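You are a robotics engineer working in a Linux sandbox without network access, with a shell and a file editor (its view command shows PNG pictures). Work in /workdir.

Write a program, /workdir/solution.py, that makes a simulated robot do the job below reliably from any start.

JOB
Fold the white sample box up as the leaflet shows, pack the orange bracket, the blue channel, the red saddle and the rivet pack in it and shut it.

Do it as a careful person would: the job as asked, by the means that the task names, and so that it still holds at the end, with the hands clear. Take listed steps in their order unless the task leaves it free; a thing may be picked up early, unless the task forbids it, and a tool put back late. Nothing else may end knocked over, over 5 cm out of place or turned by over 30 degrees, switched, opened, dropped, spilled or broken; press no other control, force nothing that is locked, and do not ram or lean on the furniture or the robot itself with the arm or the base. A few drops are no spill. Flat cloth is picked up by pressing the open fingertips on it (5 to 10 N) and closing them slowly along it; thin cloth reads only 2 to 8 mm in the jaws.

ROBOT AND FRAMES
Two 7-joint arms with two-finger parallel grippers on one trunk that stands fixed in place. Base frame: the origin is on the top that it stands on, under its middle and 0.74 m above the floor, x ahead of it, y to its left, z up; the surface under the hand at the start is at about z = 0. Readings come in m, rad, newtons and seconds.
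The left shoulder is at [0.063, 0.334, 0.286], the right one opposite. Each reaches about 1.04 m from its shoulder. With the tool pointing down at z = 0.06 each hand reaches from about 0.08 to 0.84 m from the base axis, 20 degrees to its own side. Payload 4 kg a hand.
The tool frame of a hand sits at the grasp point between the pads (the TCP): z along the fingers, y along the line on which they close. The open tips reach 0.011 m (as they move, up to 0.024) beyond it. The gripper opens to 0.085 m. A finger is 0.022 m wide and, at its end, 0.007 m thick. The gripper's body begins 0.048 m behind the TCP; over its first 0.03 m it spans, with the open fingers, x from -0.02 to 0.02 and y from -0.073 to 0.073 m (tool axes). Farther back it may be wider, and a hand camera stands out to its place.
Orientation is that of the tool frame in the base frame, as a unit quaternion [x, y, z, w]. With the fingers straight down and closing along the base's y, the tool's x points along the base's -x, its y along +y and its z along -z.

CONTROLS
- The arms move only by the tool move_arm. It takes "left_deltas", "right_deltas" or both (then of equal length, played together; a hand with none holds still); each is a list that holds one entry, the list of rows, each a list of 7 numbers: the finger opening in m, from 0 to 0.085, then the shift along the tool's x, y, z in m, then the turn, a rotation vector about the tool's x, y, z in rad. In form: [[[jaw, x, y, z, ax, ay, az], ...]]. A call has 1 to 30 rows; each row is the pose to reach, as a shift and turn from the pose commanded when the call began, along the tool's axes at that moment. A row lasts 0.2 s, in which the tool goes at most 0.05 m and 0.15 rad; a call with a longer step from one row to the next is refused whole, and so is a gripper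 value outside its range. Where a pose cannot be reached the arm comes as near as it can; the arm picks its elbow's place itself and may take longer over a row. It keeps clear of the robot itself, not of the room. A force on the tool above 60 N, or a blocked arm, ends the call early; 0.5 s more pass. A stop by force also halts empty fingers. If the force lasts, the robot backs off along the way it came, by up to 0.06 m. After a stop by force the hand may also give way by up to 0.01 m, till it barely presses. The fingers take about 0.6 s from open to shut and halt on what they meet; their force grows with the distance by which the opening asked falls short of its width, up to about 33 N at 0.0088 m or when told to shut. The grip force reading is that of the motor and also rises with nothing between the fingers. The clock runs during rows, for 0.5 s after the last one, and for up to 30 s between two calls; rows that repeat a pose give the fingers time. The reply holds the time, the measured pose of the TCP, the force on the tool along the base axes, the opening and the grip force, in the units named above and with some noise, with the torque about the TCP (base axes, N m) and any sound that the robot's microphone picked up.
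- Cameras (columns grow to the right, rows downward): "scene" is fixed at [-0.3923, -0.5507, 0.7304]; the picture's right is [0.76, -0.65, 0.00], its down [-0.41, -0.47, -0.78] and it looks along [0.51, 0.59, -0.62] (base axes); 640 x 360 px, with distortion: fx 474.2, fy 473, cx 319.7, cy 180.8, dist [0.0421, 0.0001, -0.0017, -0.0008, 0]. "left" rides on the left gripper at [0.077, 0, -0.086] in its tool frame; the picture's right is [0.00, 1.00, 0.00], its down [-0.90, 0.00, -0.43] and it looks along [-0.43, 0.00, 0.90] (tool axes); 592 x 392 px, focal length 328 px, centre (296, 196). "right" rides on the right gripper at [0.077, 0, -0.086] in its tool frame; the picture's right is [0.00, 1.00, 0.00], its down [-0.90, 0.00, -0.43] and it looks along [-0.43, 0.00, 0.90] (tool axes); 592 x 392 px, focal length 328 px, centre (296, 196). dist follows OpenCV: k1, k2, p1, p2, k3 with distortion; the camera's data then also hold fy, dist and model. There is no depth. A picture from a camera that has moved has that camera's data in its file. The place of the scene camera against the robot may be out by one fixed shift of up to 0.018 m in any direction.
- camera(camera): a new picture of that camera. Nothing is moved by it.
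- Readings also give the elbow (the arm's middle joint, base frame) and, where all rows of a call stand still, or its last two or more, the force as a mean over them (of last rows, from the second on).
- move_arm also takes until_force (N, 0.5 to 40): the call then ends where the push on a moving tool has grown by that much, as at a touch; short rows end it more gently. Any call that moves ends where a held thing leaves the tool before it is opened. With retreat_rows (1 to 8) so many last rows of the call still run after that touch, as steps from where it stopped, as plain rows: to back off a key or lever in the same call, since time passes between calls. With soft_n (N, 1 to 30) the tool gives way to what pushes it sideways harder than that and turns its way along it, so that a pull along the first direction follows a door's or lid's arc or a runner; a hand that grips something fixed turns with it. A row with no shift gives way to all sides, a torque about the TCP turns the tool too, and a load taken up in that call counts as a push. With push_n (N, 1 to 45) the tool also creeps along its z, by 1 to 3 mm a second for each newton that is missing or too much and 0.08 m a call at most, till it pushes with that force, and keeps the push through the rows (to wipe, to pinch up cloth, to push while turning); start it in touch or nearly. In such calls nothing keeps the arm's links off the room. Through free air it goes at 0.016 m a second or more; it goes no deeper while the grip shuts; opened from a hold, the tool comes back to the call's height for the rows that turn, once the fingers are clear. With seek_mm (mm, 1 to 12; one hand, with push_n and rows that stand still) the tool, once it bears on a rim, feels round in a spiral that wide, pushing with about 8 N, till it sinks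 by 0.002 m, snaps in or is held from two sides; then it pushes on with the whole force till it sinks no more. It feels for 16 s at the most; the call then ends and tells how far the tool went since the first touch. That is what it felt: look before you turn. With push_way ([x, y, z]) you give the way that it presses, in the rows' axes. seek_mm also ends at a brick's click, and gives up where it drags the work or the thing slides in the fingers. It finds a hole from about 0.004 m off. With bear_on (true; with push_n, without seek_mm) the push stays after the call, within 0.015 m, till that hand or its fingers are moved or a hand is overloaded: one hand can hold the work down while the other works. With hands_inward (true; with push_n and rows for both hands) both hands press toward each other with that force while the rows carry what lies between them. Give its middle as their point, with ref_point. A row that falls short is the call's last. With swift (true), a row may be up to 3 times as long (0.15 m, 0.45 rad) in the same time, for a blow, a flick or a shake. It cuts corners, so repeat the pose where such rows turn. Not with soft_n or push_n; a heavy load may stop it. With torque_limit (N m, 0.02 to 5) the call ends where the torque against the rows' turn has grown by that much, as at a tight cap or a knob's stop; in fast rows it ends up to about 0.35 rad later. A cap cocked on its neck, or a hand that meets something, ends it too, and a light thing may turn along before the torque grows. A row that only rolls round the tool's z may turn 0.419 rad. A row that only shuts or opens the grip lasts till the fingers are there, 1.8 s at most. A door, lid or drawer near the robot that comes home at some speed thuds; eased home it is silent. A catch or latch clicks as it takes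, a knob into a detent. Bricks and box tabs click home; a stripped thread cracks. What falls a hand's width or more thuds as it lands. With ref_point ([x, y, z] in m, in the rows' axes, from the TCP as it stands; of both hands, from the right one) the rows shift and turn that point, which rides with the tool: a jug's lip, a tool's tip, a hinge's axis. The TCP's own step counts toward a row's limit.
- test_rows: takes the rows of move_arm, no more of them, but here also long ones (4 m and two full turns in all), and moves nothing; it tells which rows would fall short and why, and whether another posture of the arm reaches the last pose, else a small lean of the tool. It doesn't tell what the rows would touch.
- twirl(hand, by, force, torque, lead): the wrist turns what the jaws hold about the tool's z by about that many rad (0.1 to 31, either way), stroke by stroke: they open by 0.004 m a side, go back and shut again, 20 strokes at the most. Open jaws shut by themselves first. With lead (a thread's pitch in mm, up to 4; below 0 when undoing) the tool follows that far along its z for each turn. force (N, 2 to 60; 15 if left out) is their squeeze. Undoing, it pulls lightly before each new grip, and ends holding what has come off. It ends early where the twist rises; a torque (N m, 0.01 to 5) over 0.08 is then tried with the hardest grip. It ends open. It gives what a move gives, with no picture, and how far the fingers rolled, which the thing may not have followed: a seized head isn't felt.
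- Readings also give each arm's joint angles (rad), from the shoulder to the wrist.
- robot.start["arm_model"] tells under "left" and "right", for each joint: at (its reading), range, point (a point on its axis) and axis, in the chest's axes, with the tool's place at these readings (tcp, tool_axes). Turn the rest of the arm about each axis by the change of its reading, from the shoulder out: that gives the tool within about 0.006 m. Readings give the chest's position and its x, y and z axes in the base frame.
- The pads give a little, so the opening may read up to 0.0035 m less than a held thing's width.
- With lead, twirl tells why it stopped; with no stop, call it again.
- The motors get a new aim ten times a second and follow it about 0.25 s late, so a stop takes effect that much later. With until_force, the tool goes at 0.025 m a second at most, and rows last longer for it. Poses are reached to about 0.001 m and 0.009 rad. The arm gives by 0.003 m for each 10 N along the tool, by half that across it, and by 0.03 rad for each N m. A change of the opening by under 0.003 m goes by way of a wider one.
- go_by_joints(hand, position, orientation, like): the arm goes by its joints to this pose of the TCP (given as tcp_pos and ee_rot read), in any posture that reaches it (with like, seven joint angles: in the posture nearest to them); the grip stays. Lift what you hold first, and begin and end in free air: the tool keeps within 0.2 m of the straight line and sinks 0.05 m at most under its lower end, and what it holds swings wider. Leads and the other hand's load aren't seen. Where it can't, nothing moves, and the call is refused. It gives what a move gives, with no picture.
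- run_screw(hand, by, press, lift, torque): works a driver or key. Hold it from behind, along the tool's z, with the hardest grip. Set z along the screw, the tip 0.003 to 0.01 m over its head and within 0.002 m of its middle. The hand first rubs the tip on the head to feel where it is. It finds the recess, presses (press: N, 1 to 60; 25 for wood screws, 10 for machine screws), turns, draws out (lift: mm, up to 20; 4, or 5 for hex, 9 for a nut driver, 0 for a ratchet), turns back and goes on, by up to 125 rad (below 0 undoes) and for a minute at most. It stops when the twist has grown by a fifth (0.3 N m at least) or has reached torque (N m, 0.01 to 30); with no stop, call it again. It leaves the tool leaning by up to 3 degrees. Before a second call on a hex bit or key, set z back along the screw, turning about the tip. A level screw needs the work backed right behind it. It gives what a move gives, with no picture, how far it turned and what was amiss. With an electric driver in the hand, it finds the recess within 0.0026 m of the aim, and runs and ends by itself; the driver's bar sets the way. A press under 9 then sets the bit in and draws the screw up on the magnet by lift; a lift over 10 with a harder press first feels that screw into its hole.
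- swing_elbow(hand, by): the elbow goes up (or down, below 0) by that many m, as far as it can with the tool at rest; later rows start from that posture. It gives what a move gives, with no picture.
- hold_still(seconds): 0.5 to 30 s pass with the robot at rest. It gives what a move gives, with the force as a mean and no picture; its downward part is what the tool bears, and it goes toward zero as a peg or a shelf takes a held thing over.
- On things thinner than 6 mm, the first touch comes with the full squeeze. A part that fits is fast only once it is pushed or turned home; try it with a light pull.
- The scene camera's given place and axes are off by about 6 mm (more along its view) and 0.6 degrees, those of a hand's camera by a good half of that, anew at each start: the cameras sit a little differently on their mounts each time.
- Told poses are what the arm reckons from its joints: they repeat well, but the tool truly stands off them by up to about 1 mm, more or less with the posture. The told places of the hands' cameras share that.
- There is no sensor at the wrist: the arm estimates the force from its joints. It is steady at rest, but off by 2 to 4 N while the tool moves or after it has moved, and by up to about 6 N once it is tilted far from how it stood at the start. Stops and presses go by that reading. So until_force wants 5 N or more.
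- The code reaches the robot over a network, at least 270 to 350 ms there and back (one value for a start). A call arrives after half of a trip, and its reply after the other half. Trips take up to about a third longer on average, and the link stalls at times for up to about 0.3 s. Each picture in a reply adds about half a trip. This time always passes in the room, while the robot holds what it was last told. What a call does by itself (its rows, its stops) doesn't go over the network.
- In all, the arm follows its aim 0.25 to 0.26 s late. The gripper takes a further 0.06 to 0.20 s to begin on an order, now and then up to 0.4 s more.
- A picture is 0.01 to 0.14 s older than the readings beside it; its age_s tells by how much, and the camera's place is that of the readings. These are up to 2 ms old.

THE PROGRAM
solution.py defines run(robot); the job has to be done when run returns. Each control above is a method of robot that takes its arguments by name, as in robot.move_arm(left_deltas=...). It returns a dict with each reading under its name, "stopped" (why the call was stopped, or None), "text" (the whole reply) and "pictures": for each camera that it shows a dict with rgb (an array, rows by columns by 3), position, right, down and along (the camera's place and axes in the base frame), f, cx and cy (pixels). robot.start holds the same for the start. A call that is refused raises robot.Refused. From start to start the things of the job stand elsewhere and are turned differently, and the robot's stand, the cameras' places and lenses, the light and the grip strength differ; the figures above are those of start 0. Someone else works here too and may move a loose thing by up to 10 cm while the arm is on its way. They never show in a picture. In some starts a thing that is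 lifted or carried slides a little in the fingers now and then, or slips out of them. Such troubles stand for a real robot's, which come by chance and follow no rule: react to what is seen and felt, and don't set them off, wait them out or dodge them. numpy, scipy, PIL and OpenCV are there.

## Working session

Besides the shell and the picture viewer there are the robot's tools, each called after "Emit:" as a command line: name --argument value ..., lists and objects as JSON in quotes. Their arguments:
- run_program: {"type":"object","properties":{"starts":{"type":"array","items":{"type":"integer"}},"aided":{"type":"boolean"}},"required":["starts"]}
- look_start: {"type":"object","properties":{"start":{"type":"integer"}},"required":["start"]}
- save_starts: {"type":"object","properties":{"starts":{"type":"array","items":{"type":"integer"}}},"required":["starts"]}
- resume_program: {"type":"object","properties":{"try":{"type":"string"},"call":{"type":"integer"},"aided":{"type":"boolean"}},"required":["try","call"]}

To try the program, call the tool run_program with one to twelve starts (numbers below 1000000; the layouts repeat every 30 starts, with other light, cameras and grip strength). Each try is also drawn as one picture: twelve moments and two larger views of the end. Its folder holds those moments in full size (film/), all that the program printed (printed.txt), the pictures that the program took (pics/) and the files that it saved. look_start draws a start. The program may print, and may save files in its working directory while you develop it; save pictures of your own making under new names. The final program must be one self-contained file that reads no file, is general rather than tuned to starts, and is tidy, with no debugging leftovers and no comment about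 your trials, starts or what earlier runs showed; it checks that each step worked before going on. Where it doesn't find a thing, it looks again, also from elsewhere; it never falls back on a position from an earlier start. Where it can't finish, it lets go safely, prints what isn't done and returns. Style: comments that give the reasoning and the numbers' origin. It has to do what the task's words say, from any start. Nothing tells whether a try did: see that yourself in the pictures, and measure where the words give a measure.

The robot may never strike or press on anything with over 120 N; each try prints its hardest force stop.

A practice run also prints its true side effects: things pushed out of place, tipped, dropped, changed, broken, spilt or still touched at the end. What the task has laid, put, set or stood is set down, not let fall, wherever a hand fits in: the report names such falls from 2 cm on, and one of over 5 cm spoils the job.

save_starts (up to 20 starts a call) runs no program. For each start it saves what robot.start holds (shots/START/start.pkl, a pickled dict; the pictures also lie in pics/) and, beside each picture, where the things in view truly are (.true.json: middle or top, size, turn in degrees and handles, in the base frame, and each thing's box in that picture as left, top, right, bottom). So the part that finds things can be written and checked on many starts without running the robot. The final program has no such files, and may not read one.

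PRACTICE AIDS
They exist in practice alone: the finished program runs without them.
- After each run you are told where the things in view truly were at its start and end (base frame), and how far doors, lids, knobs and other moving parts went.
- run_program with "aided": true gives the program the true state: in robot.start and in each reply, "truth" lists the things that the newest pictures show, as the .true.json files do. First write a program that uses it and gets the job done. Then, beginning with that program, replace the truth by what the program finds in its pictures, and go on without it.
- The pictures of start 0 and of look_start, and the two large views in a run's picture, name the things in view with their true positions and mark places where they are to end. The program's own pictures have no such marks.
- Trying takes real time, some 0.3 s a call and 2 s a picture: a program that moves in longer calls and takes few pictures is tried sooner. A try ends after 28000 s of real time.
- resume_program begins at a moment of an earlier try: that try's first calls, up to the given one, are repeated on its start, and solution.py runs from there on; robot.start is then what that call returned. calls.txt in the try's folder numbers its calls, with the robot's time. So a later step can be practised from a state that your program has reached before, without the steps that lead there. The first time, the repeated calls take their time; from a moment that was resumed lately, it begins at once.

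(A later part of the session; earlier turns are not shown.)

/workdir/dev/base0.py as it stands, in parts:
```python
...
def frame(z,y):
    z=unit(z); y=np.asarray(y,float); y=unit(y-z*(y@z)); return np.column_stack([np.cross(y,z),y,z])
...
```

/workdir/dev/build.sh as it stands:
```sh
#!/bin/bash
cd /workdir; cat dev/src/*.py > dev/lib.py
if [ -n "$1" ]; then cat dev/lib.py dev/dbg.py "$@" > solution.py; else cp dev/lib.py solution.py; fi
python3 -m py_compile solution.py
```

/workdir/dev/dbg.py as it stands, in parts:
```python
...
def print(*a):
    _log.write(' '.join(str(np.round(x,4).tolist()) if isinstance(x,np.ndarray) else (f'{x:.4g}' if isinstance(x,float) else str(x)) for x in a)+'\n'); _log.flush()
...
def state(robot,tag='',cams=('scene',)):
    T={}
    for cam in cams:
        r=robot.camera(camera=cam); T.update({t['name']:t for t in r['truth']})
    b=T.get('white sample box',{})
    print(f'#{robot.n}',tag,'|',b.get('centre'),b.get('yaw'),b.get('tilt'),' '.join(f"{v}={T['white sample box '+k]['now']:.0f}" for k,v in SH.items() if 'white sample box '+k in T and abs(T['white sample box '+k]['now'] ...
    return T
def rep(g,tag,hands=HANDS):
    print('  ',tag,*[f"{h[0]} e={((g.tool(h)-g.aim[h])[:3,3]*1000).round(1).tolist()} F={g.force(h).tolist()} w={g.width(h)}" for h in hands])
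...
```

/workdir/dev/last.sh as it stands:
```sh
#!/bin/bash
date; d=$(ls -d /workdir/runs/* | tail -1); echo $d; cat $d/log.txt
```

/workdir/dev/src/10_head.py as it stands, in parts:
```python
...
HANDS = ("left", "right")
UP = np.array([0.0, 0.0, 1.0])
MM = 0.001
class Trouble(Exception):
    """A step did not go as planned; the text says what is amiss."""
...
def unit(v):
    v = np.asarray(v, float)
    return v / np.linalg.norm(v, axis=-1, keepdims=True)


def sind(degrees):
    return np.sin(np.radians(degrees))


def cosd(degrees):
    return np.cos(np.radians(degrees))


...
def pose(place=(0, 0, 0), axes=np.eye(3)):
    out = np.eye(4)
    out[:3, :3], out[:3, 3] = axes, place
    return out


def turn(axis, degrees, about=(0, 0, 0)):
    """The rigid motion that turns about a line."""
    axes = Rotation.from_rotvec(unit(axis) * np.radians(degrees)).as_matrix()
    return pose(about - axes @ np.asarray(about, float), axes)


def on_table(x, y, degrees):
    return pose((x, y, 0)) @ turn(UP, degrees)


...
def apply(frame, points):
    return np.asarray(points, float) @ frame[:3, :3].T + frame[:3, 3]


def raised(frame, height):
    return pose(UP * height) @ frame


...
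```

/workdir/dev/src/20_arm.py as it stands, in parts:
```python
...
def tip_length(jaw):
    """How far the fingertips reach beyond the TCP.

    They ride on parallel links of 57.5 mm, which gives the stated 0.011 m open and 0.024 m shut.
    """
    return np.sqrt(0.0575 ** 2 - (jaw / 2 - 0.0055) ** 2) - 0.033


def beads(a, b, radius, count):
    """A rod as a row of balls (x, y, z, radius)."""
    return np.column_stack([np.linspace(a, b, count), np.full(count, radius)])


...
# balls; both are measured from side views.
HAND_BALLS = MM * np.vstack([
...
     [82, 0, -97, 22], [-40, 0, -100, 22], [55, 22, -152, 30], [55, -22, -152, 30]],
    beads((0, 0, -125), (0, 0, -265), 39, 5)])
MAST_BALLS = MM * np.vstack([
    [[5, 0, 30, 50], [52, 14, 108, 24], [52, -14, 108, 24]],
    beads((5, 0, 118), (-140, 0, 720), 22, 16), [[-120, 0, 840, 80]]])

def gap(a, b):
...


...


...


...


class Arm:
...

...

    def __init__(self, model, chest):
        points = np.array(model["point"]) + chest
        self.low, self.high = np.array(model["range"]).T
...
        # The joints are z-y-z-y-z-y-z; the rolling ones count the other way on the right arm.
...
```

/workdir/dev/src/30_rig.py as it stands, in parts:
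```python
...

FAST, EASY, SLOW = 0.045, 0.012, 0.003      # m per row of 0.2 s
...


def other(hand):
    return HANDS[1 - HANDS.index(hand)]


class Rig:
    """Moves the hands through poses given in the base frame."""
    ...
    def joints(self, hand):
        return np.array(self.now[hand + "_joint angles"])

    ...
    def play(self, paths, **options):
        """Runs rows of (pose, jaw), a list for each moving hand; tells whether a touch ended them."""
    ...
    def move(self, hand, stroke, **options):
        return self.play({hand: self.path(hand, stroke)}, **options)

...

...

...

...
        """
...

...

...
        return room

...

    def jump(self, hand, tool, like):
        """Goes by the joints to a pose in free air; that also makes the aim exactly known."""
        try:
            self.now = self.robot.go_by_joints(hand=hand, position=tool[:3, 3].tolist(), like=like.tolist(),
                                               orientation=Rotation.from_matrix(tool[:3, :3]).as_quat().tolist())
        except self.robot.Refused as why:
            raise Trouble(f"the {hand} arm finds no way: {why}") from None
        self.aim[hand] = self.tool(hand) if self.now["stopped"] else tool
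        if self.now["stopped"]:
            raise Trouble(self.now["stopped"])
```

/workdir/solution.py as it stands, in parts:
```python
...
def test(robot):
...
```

```bash
cd /workdir
python3 - <<'E'
s=open('/workdir/dev/src/20_arm.py').read()
s=s[:s.index('def gap(a, b)')]
s+='''def gap(a, b):
    """The least distance between two sets of balls; leading axes are broadcast."""
    a, b = a.astype(np.float32), b.astype(np.float32)
    square = ((a[..., :3] ** 2).sum(-1)[..., None] + (b[..., :3] ** 2).sum(-1)[..., None, :]
              - 2 * a[..., :3] @ np.swapaxes(b[..., :3], -1, -2))
    return (np.sqrt(np.abs(square)) - a[..., 3, None] - b[..., None, :, 3]).min((-1, -2))


def finger_corners(jaw=0.0):
    """The corners of both fingers' ends in the tool frame: the pads and their thicker backing."""
    return np.array([[x, side * (jaw / 2 + y), tip_length(jaw) - back] for x in (-0.011, 0.011) for side in (-1, 1)
                     for y, back in ((0.0065, 0), (0.012, 0.006))])


def hand_axes(camera_way, lean=(0, 0)):
    """Tool axes, pointing down: the camera faces camera_way, then the wrist leans toward x and y (degrees)."""
    upright = turn(UP, camera_way)[:3, :3] * [1, -1, -1]
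    return Rotation.from_rotvec(np.radians([-lean[1], lean[0], 0])).as_matrix() @ upright


def tip_at(place, axes, jaw=0.0):
    """The tool pose with the fingertips' middle over a place and their lowest corner at its height."""
    offset = axes[:, 2] * tip_length(jaw)
    offset[2] = (finger_corners(jaw) @ axes[2]).min()
    return pose(place - offset, axes)


class Arm:
    """One arm as shoulder, elbow and wrist. The links' side offsets of about 0.01 m are left out."""

    SWIVELS = np.array([-40, -20, 0, 20, 40])      # degrees of elbow swing from straight up

    def __init__(self, model, chest):
        points = np.array(model["point"]) + chest
        self.low, self.high = np.array(model["range"]).T
        self.low[[1, 5]] = 0       # a straight shoulder or wrist is singular, so count it as an end
        self.shoulder = np.array([*points[0, :2], points[1, 2]])
        self.upper = np.linalg.norm(points[3] - points[1])
        self.fore = np.linalg.norm(points[5] - points[3])
        self.hand = np.linalg.norm(np.array(model["tcp"]) + chest - points[5])
        # The joints are z-y-z-y-z-y-z; the rolling ones count the other way on the right arm.
        side = -np.sign(model["axis"][0][2])
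        self.signs = np.array([-side, 1, side, 1, side, 1, side])
        self.foot = beads((*self.shoulder[:2], 0.04), self.shoulder, 0.052, 6)

    def postures(self, tools):
        """Joint angles for each swivel (first axis) and pose (second axis)."""
        swivels = np.radians(np.repeat(self.SWIVELS, len(tools)))[:, None]
        tools = np.tile(tools, (len(self.SWIVELS), 1, 1))
        line = tools[:, :3, 3] - self.hand * tools[:, :3, 2] - self.shoulder
        bend = ((line ** 2).sum(1) - self.upper ** 2 - self.fore ** 2) / (2 * self.upper * self.fore)
        bend, line = np.arccos(np.clip(bend, -1, 1))[:, None], unit(line)
        hinge = Rotation.from_rotvec(line * swivels).apply(unit(np.cross(UP, line)))
        rise = np.arctan2(self.fore * np.sin(bend), self.upper + self.fore * np.cos(bend))
        upper = Rotation.from_rotvec(-hinge * rise).apply(line)
        shoulder = Rotation.from_matrix(np.stack([np.cross(hinge, upper), hinge, upper], 2))
        wrist = (shoulder * Rotation.from_euler("Y", bend)).inv() * Rotation.from_matrix(tools[:, :3, :3])
        q = np.hstack([shoulder.as_euler("ZYZ"), bend, wrist.as_euler("ZYZ")]) * self.signs
        return q.reshape(len(self.SWIVELS), -1, 7)

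    def leeway(self, q):
        """How far the joint nearest to one of its ends is from it, in rad.

        The elbow counts fourfold: its angle is fixed by the pose, so it does not wander.
        """
        return (np.minimum(q - self.low, self.high - q) * [1, 2, 1, 4, 1, 1, 1]).min(-1)

    def balls(self, q):
        """The hand and the links as balls, for any array of postures."""
        angles = np.reshape(q, (-1, 7)) * self.signs
        upper = Rotation.from_euler("ZYZ", angles[:, :3])
        fore = upper * Rotation.from_euler("Y", angles[:, 3:4])
        axes = (fore * Rotation.from_euler("ZYZ", angles[:, 4:])).as_matrix()
        elbow = self.shoulder + upper.apply(UP * self.upper)
        wrist = elbow + fore.apply(UP * self.fore)
        hand = wrist[:, None] + (HAND_BALLS[:, :3] + UP * self.hand) @ axes.transpose(0, 2, 1)
        links = np.vstack([np.linspace(wrist, elbow, 6), np.linspace(elbow, self.shoulder, 7)[1:]])
        places = np.concatenate([hand, links.transpose(1, 0, 2)], 1)
        radii = np.broadcast_to(np.r_[HAND_BALLS[:, 3], np.full(12, 0.052)], places.shape[:2])
        return np.dstack([places, radii]).reshape(*np.shape(q)[:-1], -1, 4)


'''
s=s.replace("[[0, 0, -20, 22],","[[0, 0, 8, 16], [0, 0, -20, 22],").replace("The hand above its fingertips,","The hand,")
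open('/workdir/dev/src/20_arm.py','w').write(s)
s=open('/workdir/dev/src/30_rig.py').read()
a=s.index('    def clearance(');b=s.index('    def jump(')
s=s[:a]+'''    def clearance(self, hand, balls):
        """The room between an arm and the mast, the arms' feet and what stands around."""
        fixed = np.vstack([MAST_BALLS, self.arms[other(hand)].foot, self.room])
        return np.minimum(gap(balls, fixed), gap(balls[..., :len(HAND_BALLS), :], self.arms[hand].foot))

    def rate(self, hand, runs):
        """Rates equally long runs of poses: for each its ease, its postures and the balls it sweeps.

        Ease is 0 at the very limit and 1 with 0.4 rad to the joints' ends and 30 mm of room.
        """
        arm, runs = self.arms[hand], np.asarray(runs)
        q = arm.postures(runs.reshape(-1, 4, 4)).reshape(-1, *runs.shape[:2], 7)
        ease = np.minimum(arm.leeway(q).min(2) / 0.4, 1)
        ease[np.abs(np.diff(q, axis=2)).max((2, 3), initial=0) > 3] = -1      # a joint would pass its end
        best = (ease - np.abs(arm.SWIVELS)[:, None] / 500).argmax(0), np.arange(len(runs))
        balls = arm.balls(q[best])
        ease = np.minimum(ease[best], self.clearance(hand, balls).min(1) / AMPLE)
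        return ease, q[best], balls.reshape(len(runs), -1, 4)

    def rest(self, hand):
        """A pose and posture out of the way: high, in front of the arm's own shoulder."""
        side = np.sign(self.arms[hand].shoulder[1])
        tool = tip_at(np.array([0.38, 0.36 * side, 0.22]), hand_axes(0))
        return tool, self.rate(hand, [[tool]])[1][0, 0]

    def way_room(self, moves, floor):
        """The least room on the way through (hand, (pose, posture)) moves made by the joints."""
        q, room = {h: self.joints(h) for h in HANDS}, np.inf
        for hand, (_, goal) in moves:
            balls = self.arms[hand].balls(np.linspace(q[hand], goal, 16)[1:])
            still = self.arms[other(hand)].balls(q[other(hand)])
            room = min(room, self.clearance(hand, balls).min(), gap(balls, still).min(),
                       (balls[..., 2] - balls[..., 3]).min() - floor)
            q[hand] = goal
        return room

    def travel(self, goals, floor):
        """Takes hands to their (pose, posture) above the height floor, making way for each other."""
        plans = [list(order) for order in itertools.permutations(goals.items())]
        detours = [[(h, self.rest(h)) for h in order] for n in (0, 1, 2) for order in itertools.permutations(HANDS, n)]
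        plan = max((detour + plan for detour in detours for plan in plans),
                   key=lambda moves: min(self.way_room(moves, floor), 0.015) - 0.002 * len(moves))
        for hand, (tool, like) in plan:
            self.jump(hand, tool, like)

'''+s[b:]
s=s.replace("# m per row of 0.2 s\n","# m per row of 0.2 s\nAMPLE = 0.03                                # m of room round an arm that needs no more thought\n")
open('/workdir/dev/src/30_rig.py','w').write(s)
E
cat > dev/src/50_strokes.py <<'E'
# ---------------------------------------------------------------- strokes
# A stroke is a list of (tool pose, jaw, pace). Those below are given in a crease's frame: origin
# on the table under the crease, x outward over the flat panel, z up; lengths are in mm.

def face_at(x, y, z, axes):
    """The shut fingers with their inward-facing side at x and their lowest corner at z."""
    tool = tip_at(MM * np.array([x, y, z]), axes)
    tool[0, 3] += MM * x - apply(tool, finger_corners()[::2])[:, 0].min()
    return tool


def bite(axes, y, length, start, end, squeeze):
    """Presses the fingers' narrow side on a panel's edge and carries it up from start to end degrees.

    The fingers are too blunt to get under the card, so friction has to lift it. The arm gives
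    about 0.5 mm for each newton, so a squeeze of 6.5 mm makes the 12 N that a flat edge needs;
    the steeper the panel, the less it takes.
    """
    def edge(angle):
        return length * cosd(angle) + HALF * sind(angle) - squeeze * np.interp(angle, (25, 60), (1, 0.2))
    stroke = [(face_at(length + 5, y, 6, axes), 0, EASY), (face_at(length + 5, y, -0.6, axes), 0, SLOW),
              (face_at(edge(start), y, -0.4, axes), 0, SLOW), (face_at(edge(start), y, -0.4, axes), 0, SLOW)]
    return stroke + [(face_at(edge(a), y, length * (sind(a) - sind(start)), axes), 0, SLOW)
                     for a in np.linspace(start, end, int((end - start) * length / 160) + 1)[1:]]


def press_over(axes, y, radius, angles):
    """Leads the fingers' lower edge over the back of a panel that is past upright."""
    return [(face_at(radius * cosd(a) + HALF * sind(a), y, HALF + radius * sind(a) - HALF * cosd(a), axes), 0, SLOW)
            for a in angles]


def ear_sweep(axes, end, side_angle, angles):
    """Leads the shut fingers round an ear's crease, on its outer face, in its side wall's frame."""
    wall = turn((0, -1, 0), side_angle, (0, 0, HALF * MM))
    stroke = []
    for angle in angles:
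        ear = wall @ turn((end, 0, 0), angle, MM * np.array([0, end * EAR_AT, HALF]))
        point, inward = apply(ear, MM * np.array([12, end * (EAR_AT + 32), 0])), ear[:3, 2]
        tool = tip_at(point, axes)
        # A leaning finger meets the ear's upper edge, 20 mm higher, before its tip touches.
        corners = apply(tool, np.vstack([finger_corners(), finger_corners()[1::2] - UP * 0.014]))
        tool[:3, 3] -= inward * ((corners - point) @ inward).max()
        stroke.append((tool, 0, 2 * SLOW))
    return stroke


E
cat > dev/src/40_box.py <<'E'
# ---------------------------------------------------------------- the box
HALF = 1.5
EAR_AT = 55.7


E
cat >> dev/dbg.py <<'E'
PIVOTS={'':('centre',0,0),' back wall':('pivot',59,0),' front wall':('pivot',-59,0),' left side':('pivot',0,96.5),' right side':('pivot',0,-96.5)}
def true_box(T):
    A=[];B=[]
    for k,(f,u,v) in PIVOTS.items():
        if 'white sample box'+k in T: A.append([u/1000,v/1000]); B.append(T['white sample box'+k][f][:2])
    A=np.array(A);B=np.array(B); a,b=A-A.mean(0),B-B.mean(0)
    t=np.degrees(np.arctan2((a[:,0]*b[:,1]-a[:,1]*b[:,0]).sum(),(a*b).sum())) if len(A)>2 else T['white sample box']['yaw']+90
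    F=on_table(0,0,t); F[:2,3]=B.mean(0)-F[:2,:2]@A.mean(0); return F
E
cat > dev/t0.py <<'E'
def crease(u,v,way): return on_table(u*MM,v*MM,way)
def placed(F,stroke): return [(F@t,j,p) for t,j,p in stroke]
def hover(tool,h): return raised(tool,max(0,h+0.03-tool[2,3]))
def keys(stroke,top,n=4):
    t=[stroke[i][0] for i in np.linspace(0,len(stroke)-1,n).astype(int)]
    return [hover(t[0],top)]+t+[hover(t[-1],top)]
def holds(spots,away):
    return [tip_at(MM*np.array([x,y,3.]),hand_axes(away+c,(l*cosd(away+a),l*sind(away+a)))) for l in (15,25,35) for x,y in spots for a in (0,-40,40,-80,80) for c in (0,-70,70)]
def pair(g,F,works,hs,top=0.09):
    W=F@np.array([keys(w,top) for w in works]); H=F@np.array([[hover(t,top),t] for t in hs])
    best=None
    for h in HANDS:
        e,q,b=g.rate(h,W); e2,q2,b2=g.rate(other(h),H)
        s=np.minimum(np.minimum(e[:,None],e2),gap(b[:,None],b2[None])/AMPLE)
        i,j=np.unravel_index((s-0.1*np.arange(len(e))[:,None]/len(e)-0.1*np.arange(len(e2))/len(e2)).argmax(),s.shape)
        if best is None or s[i,j]>best[0]: best=(s[i,j],h,i,H[j,1],{h:(W[i,0],q[i,0]),other(h):(H[j,0],q2[j,0])})
    print('pair',best[:3],best[3][:3,2])
    return best
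def begin(g,F,works,hs,top=0.09):
    s,h,i,hold,goals=pair(g,F,works,hs,top)
    if s<0: raise Trouble('no plan')
    g.travel(goals,top-0.04)
    g.move(other(h),[(raised(hold,0.008),0,FAST/2),(raised(hold,-0.0045),0,SLOW)])
    return h,i
def leave(g,hands=HANDS,top=0.09):
    for h in hands: g.move(h,[(hover(g.aim[h],top),g.jaw[h],FAST/2)])
LEANS=[(0,0),(0,12),(0,-12),(-10,0),(-10,12),(-10,-12)]
def do_side(g,robot,B,s,wait):
    F=B@crease(0,96.5*s,90*s)
    opts=[(hand_axes(c,l),y) for l in LEANS for y in (0,30,-30) for c in (0,180)]
    last=lambda a,y:bite(a,y,39,16,90,3)+press_over(a,y,27,np.linspace(90,133,9))
    h,i=begin(g,F,[last(*o) for o in opts],holds([(-100,0),(-100,25),(-100,-25)],180)); a,y=opts[i]
    for st in (bite(a,y,39,0,24,6.5),bite(a,y,39,6,44,4.5)):
        g.move(h,placed(F,st)); rep(g,'bite')
    g.move(h,placed(F,last(a,y))); g.wait(wait); rep(g,'over',[h]); state(robot,'over',[h])
    g.move(h,placed(F,press_over(a,y,27,np.linspace(133,90,5))+[(face_at(20,y,27,a),0,SLOW)]))
    leave(g,[h,other(h)])
    return true_box(state(robot,'side done'))
def do_ear(g,robot,B,s,end,over,wait):
    F=B@crease(0,96.5*s,90*s)
    opts=[hand_axes(c,l) for l in [(0,0),(0,12),(0,-12),(-12,0),(12,0)] for c in range(0,360,45)]
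    st=lambda a:ear_sweep(a,end,80,np.linspace(-20,over,18))
    h,i=begin(g,F,[st(o) for o in opts],holds([(-140,0),(-140,25),(-140,-25)],180)); a=opts[i]
    s0=placed(F,st(a)); g.move(h,[(s0[0][0],0,EASY)]+s0); g.wait(wait); rep(g,'ear',[h]); state(robot,f'ear over {over} {wait}',[other(h),'scene'])
    g.move(h,s0[:7:-1])
    leave(g,[h,other(h)])
    return true_box(state(robot,'ear done'))
E
cat > dev/t.py <<'E'
def test(robot):
    g=Rig(robot); B=true_box(state(robot))
    g.play({h:[(g.aim[h],0)]*3 for h in HANDS})
    B=do_side(g,robot,B,-1,30)
    B=do_side(g,robot,B,1,8)
    for s,end,over,wait in ((-1,1,145,8),(-1,-1,150,8),(1,1,150,3),(1,-1,145,8)):
        B=do_ear(g,robot,B,s,end,over,wait)
    print(g.now['time'])
E
dev/build.sh dev/t0.py dev/t.py
```

```text
(no output)
```

Emit:
run_program --starts '[3]' --aided true

```text
start 3: the program crashed; ended at 99 s after 17 calls; force stops 0; side effects: none; picture: runs/015_start3/film.png
truly, at the start (base frame, m): white sample box middle [0.256, -0.02, 0.002], turned 83.0 degrees; orange bracket middle [0.185, -0.377, 0.014], turned -85.0 degrees; white sample box inside top [0.254, -0.02, 0.003], turned 83.0 degrees; blue channel middle [0.055, -0.24, 0.012], turned -4.0 degrees; red saddle middle [0.157, 0.201, 0.012], turned -139.0 degrees; rivet pack middle [0.337, -0.237, 0.012], turned 158.0 degrees; white sample box inner wall middle [0.379, -0.036, 0.002], turned to 0.0 degrees (shut 90.0, open 0.0); white sample box wall top middle [0.357, -0.033, 0.002], turned to -0.0 degrees (shut 90.0, open 0.0); white sample box front wall middle [0.334, -0.03, 0.002], turned to -0.0 degrees (shut 90.0, open 0.0); white sample box right front ear middle [0.35, 0.085, 0.002], turned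 to 0.0 degrees (shut 90.0, open 0.0); white sample box left front ear middle [0.32, -0.145, 0.002], turned to 0.0 degrees (shut 90.0, open 0.0); white sample box right side middle [0.271, 0.095, 0.002], turned to 0.0 degrees (shut 90.0, open 0.0); white sample box left side middle [0.241, -0.135, 0.002], turned to 0.0 degrees (shut 90.0, open 0.0); white sample box back wall middle [0.178, -0.01, 0.002], turned to -0.0 degrees (shut 90.0, open 0.0); white sample box right back ear middle [0.193, 0.105, 0.002], turned to 0.0 degrees (shut 90.0, open 0.0); white sample box left back ear middle [0.163, -0.125, 0.002], turned to 0.0 degrees (shut 90.0, open 0.0)
truly, at the end (base frame, m): white sample box middle [0.255, -0.023, 0.002], turned 81.0 degrees; orange bracket middle [0.185, -0.377, 0.014], turned -85.0 degrees; white sample box inside top [0.253, -0.022, 0.003], turned 81.0 degrees; blue channel middle [0.055, -0.24, 0.012], turned -4.0 degrees; red saddle middle [0.157, 0.201, 0.012], turned -139.0 degrees; rivet pack middle [0.337, -0.237, 0.012], turned 158.0 degrees; white sample box back wall middle [0.177, -0.011, 0.002], turned to 0.0 degrees (shut 90.0, open 0.0); white sample box front wall middle [0.333, -0.035, 0.002], turned to -0.0 degrees (shut 90.0, open 0.0); white sample box left side middle [0.237, -0.137, 0.002], turned to 0.1 degrees (shut 90.0, open 0.0); white sample box left back ear middle [0.16, -0.125, 0.002], turned to 0.1 degrees (shut 90.0, open 0.0); white sample box right side middle [0.273, 0.092, 0.002], turned to 0.0 degrees (shut 90.0, open 0.0); white sample box lid middle [0.105, 0.001, 0.002], turned to -0.0 degrees (shut 90.0, open 0.0); white sample box wall top middle [0.356, -0.038, 0.002], turned to -0.0 degrees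 (shut 90.0, open 0.0); white sample box right back ear middle [0.196, 0.104, 0.002], turned to 0.1 degrees (shut 90.0, open 0.0); white sample box inner wall middle [0.378, -0.042, 0.002], turned to -0.0 degrees (shut 90.0, open 0.0); white sample box left front ear middle [0.316, -0.149, 0.002], turned to -0.0 degrees (shut 90.0, open 0.0)
truly, parts that move: white sample box inner wall turns from 90 (shut) to 0 (open) degrees: 0 at the start, 0 to 0 on the way, -0 at the end; white sample box wall top turns from 90 (shut) to 0 (open) degrees: -0 at the start, -0 to -0 on the way, -0 at the end; white sample box front wall turns from 90 (shut) to 0 (open) degrees: -0 at the start, -0 to -0 on the way, -0 at the end; white sample box right front ear turns from 90 (shut) to 0 (open) degrees: 0 at the start, 0 to 0 on the way, 0 at the end; white sample box left front ear turns from 90 (shut) to 0 (open) degrees: 0 at the start, 0 to 0 on the way, -0 at the end; white sample box right side turns from 90 (shut) to 0 (open) degrees: 0 at the start, 0 to 0 on the way, 0 at the end; white sample box left side turns from 90 (shut) to 0 (open) degrees: 0 at the start, 0 to 0.1 on the way, 0.1 at the end; white sample box back wall turns from 90 (shut) to 0 (open) degrees: -0 at the start, -0 to 0.1 on the way, 0 at the end
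Traceback (most recent call last):
  File "solution.py", line 419, in run
    finally: pickle.dump(robot.pics,open('pics.pkl','wb'))
             ~~~~~~~~~~~^^^^^^^^^^^^^^^^^^^^^^^^^^^^^^^^^^
AttributeError: Can't get local object 'Spy.__getattr__.<locals>.f'
```

```bash
/workdir/dev/last.sh
```

```text
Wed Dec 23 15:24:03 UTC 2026
/workdir/runs/015_start3
#1  | [0.256, -0.02, 0.002] 83 0 
pair (np.float64(1.0), 'left', np.int64(4)) [0.0339, 0.2566, -0.9659]
   bite l e=[-0.3, -0.0, 0.3] F=[0.8, -0.5, -0.4] w=0.0 r e=[-0.3, -1.3, 2.1] F=[0.9, -2.1, 9.3] w=0.0
   bite l e=[0.2, 0.2, -0.4] F=[-1.0, 0.1, -0.7] w=0.0 r e=[-0.2, -1.0, 2.1] F=[1.1, -1.6, 8.9] w=0.0
   over l e=[0.4, 0.3, -0.0] F=[-0.2, -0.1, 0.1] w=0.0
#11 over | [0.255, -0.023, 0.002] 81 0 
#15 side done | [0.255, -0.023, 0.002] 81 0 
pair (np.float64(1.0), 'left', np.int64(6)) [0.5427, -0.1856, -0.8192]
Traceback (most recent call last):
  File "solution.py", line 416, in run
    try: test(robot)
         ~~~~^^^^^^^
  File "solution.py", line 480, in test
    B=do_side(g,robot,B,1,8)
  File "solution.py", line 460, in do_side
    h,i=begin(g,F,[last(*o) for o in opts],holds([(-100,0),(-100,25),(-100,-25)],180)); a,y=opts[i]
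        ~~~~~^^^^^^^^^^^^^^^^^^^^^^^^^^^^^^^^^^^^^^^^^^^^^^^^^^^^^^^^^^^^^^^^^^^^^^^^^
  File "solution.py", line 450, in begin
    g.travel(goals,top-0.04)
    ~~~~~~~~^^^^^^^^^^^^^^^^
  File "solution.py", line 315, in travel
    self.jump(hand, tool, like)
    ~~~~~~~~~^^^^^^^^^^^^^^^^^^
  File "solution.py", line 323, in jump
    raise Trouble(f"the {hand} arm finds no way: {why}") from None
<run_path>.Trouble: the right arm finds no way: it found no way there; nothing moved
```

```bash
cd /workdir; ls dev dev/src; cat dev/build.sh dev/last.sh; cat dev/src/10_head.py dev/src/20_arm.py
```

```text
dev:
base0.py
boxposes.json
build.sh
dbg.py
last.sh
lib.py
src
t.py
t0.py
tools.py

dev/src:
10_head.py
20_arm.py
30_rig.py
40_box.py
50_strokes.py
#!/bin/bash
cd /workdir; cat dev/src/*.py > dev/lib.py
if [ -n "$1" ]; then cat dev/lib.py dev/dbg.py "$@" > solution.py; else cp dev/lib.py solution.py; fi
python3 -m py_compile solution.py
#!/bin/bash
date; d=$(ls -d /workdir/runs/* | tail -1); echo $d; cat $d/log.txt
"""Folds the white sample box as its leaflet shows, packs the four parts and shuts it."""
import itertools

import cv2
import numpy as np
from scipy.optimize import least_squares
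from scipy.spatial.transform import Rotation

HANDS = ("left", "right")
UP = np.array([0.0, 0.0, 1.0])
MM = 0.001


class Trouble(Exception):
    """A step did not go as planned; the text says what is amiss."""


# ---------------------------------------------------------------- geometry

def unit(v):
    v = np.asarray(v, float)
    return v / np.linalg.norm(v, axis=-1, keepdims=True)


def sind(degrees):
    return np.sin(np.radians(degrees))


def cosd(degrees):
    return np.cos(np.radians(degrees))


def wrap(angle, period=360):
    """The angle nearest to zero that is the same but for whole periods."""
    return (angle + period / 2) % period - period / 2


def pose(place=(0, 0, 0), axes=np.eye(3)):
    out = np.eye(4)
    out[:3, :3], out[:3, 3] = axes, place
    return out


def turn(axis, degrees, about=(0, 0, 0)):
    """The rigid motion that turns about a line."""
    axes = Rotation.from_rotvec(unit(axis) * np.radians(degrees)).as_matrix()
    return pose(about - axes @ np.asarray(about, float), axes)


def on_table(x, y, degrees):
    return pose((x, y, 0)) @ turn(UP, degrees)


def heading(frame):
    return np.degrees(np.arctan2(frame[1, 0], frame[0, 0]))


def apply(frame, points):
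    return np.asarray(points, float) @ frame[:3, :3].T + frame[:3, 3]


def raised(frame, height):
    return pose(UP * height) @ frame


def between(a, b, step, step_rad):
    """Evenly spaced poses after a up to b, none farther apart than the given steps."""
    spin = Rotation.from_matrix(a[:3, :3].T @ b[:3, :3]).as_rotvec()
    shift = b[:3, 3] - a[:3, 3]
    n = int(max(np.linalg.norm(shift) / step, np.linalg.norm(spin) / step_rad)) + 1
    return [pose(a[:3, 3] + shift * k / n, a[:3, :3] @ Rotation.from_rotvec(spin * k / n).as_matrix())
            for k in range(1, n + 1)]


# ---------------------------------------------------------------- the robot's body

OPEN = 0.085


def tip_length(jaw):
    """How far the fingertips reach beyond the TCP.

    They ride on parallel links of 57.5 mm, which gives the stated 0.011 m open and 0.024 m shut.
    """
    return np.sqrt(0.0575 ** 2 - (jaw / 2 - 0.0055) ** 2) - 0.033


def beads(a, b, radius, count):
    """A rod as a row of balls (x, y, z, radius)."""
    return np.column_stack([np.linspace(a, b, count), np.full(count, radius)])


# The hand, in the tool frame, and the camera mast between the arms, as
# balls; both are measured from side views.
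HAND_BALLS = MM * np.vstack([
    [[0, 0, 8, 16], [0, 0, -20, 22], [0, 45, -55, 24], [0, -45, -55, 24], [0, 0, -70, 26],
     [82, 0, -97, 22], [-40, 0, -100, 22], [55, 22, -152, 30], [55, -22, -152, 30]],
    beads((0, 0, -125), (0, 0, -265), 39, 5)])
MAST_BALLS = MM * np.vstack([
    [[5, 0, 30, 50], [52, 14, 108, 24], [52, -14, 108, 24]],
    beads((5, 0, 118), (-140, 0, 720), 22, 16), [[-120, 0, 840, 80]]])


def gap(a, b):
    """The least distance between two sets of balls; leading axes are broadcast."""
    a, b = a.astype(np.float32), b.astype(np.float32)
    square = ((a[..., :3] ** 2).sum(-1)[..., None] + (b[..., :3] ** 2).sum(-1)[..., None, :]
              - 2 * a[..., :3] @ np.swapaxes(b[..., :3], -1, -2))
    return (np.sqrt(np.abs(square)) - a[..., 3, None] - b[..., None, :, 3]).min((-1, -2))


def finger_corners(jaw=0.0):
    """The corners of both fingers' ends in the tool frame: the pads and their thicker backing."""
    return np.array([[x, side * (jaw / 2 + y), tip_length(jaw) - back] for x in (-0.011, 0.011) for side in (-1, 1)
                     for y, back in ((0.0065, 0), (0.012, 0.006))])


def hand_axes(camera_way, lean=(0, 0)):
    """Tool axes, pointing down: the camera faces camera_way, then the wrist leans toward x and y (degrees)."""
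    upright = turn(UP, camera_way)[:3, :3] * [1, -1, -1]
    return Rotation.from_rotvec(np.radians([-lean[1], lean[0], 0])).as_matrix() @ upright


def tip_at(place, axes, jaw=0.0):
    """The tool pose with the fingertips' middle over a place and their lowest corner at its height."""
    offset = axes[:, 2] * tip_length(jaw)
    offset[2] = (finger_corners(jaw) @ axes[2]).min()
    return pose(place - offset, axes)


class Arm:
    """One arm as shoulder, elbow and wrist. The links' side offsets of about 0.01 m are left out."""

    SWIVELS = np.array([-40, -20, 0, 20, 40])      # degrees of elbow swing from straight up

    def __init__(self, model, chest):
        points = np.array(model["point"]) + chest
        self.low, self.high = np.array(model["range"]).T
        self.low[[1, 5]] = 0       # a straight shoulder or wrist is singular, so count it as an end
        self.shoulder = np.array([*points[0, :2], points[1, 2]])
        self.upper = np.linalg.norm(points[3] - points[1])
        self.fore = np.linalg.norm(points[5] - points[3])
        self.hand = np.linalg.norm(np.array(model["tcp"]) + chest - points[5])
        # The joints are z-y-z-y-z-y-z; the rolling ones count the other way on the right arm.
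        side = -np.sign(model["axis"][0][2])
        self.signs = np.array([-side, 1, side, 1, side, 1, side])
        self.foot = beads((*self.shoulder[:2], 0.04), self.shoulder, 0.052, 6)

    def postures(self, tools):
        """Joint angles for each swivel (first axis) and pose (second axis)."""
        swivels = np.radians(np.repeat(self.SWIVELS, len(tools)))[:, None]
        tools = np.tile(tools, (len(self.SWIVELS), 1, 1))
        line = tools[:, :3, 3] - self.hand * tools[:, :3, 2] - self.shoulder
        bend = ((line ** 2).sum(1) - self.upper ** 2 - self.fore ** 2) / (2 * self.upper * self.fore)
        bend, line = np.arccos(np.clip(bend, -1, 1))[:, None], unit(line)
        hinge = Rotation.from_rotvec(line * swivels).apply(unit(np.cross(UP, line)))
        rise = np.arctan2(self.fore * np.sin(bend), self.upper + self.fore * np.cos(bend))
        upper = Rotation.from_rotvec(-hinge * rise).apply(line)
        shoulder = Rotation.from_matrix(np.stack([np.cross(hinge, upper), hinge, upper], 2))
        wrist = (shoulder * Rotation.from_euler("Y", bend)).inv() * Rotation.from_matrix(tools[:, :3, :3])
        q = np.hstack([shoulder.as_euler("ZYZ"), bend, wrist.as_euler("ZYZ")]) * self.signs
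        return q.reshape(len(self.SWIVELS), -1, 7)

    def leeway(self, q):
        """How far the joint nearest to one of its ends is from it, in rad.

        The elbow counts fourfold: its angle is fixed by the pose, so it does not wander.
        """
        return (np.minimum(q - self.low, self.high - q) * [1, 2, 1, 4, 1, 1, 1]).min(-1)

    def balls(self, q):
        """The hand and the links as balls, for any array of postures."""
        angles = np.reshape(q, (-1, 7)) * self.signs
        upper = Rotation.from_euler("ZYZ", angles[:, :3])
        fore = upper * Rotation.from_euler("Y", angles[:, 3:4])
        axes = (fore * Rotation.from_euler("ZYZ", angles[:, 4:])).as_matrix()
        elbow = self.shoulder + upper.apply(UP * self.upper)
        wrist = elbow + fore.apply(UP * self.fore)
        hand = wrist[:, None] + (HAND_BALLS[:, :3] + UP * self.hand) @ axes.transpose(0, 2, 1)
        links = np.vstack([np.linspace(wrist, elbow, 6), np.linspace(elbow, self.shoulder, 7)[1:]])
        places = np.concatenate([hand, links.transpose(1, 0, 2)], 1)
        radii = np.broadcast_to(np.r_[HAND_BALLS[:, 3], np.full(12, 0.052)], places.shape[:2])
        return np.dstack([places, radii]).reshape(*np.shape(q)[:-1], -1, 4)
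```

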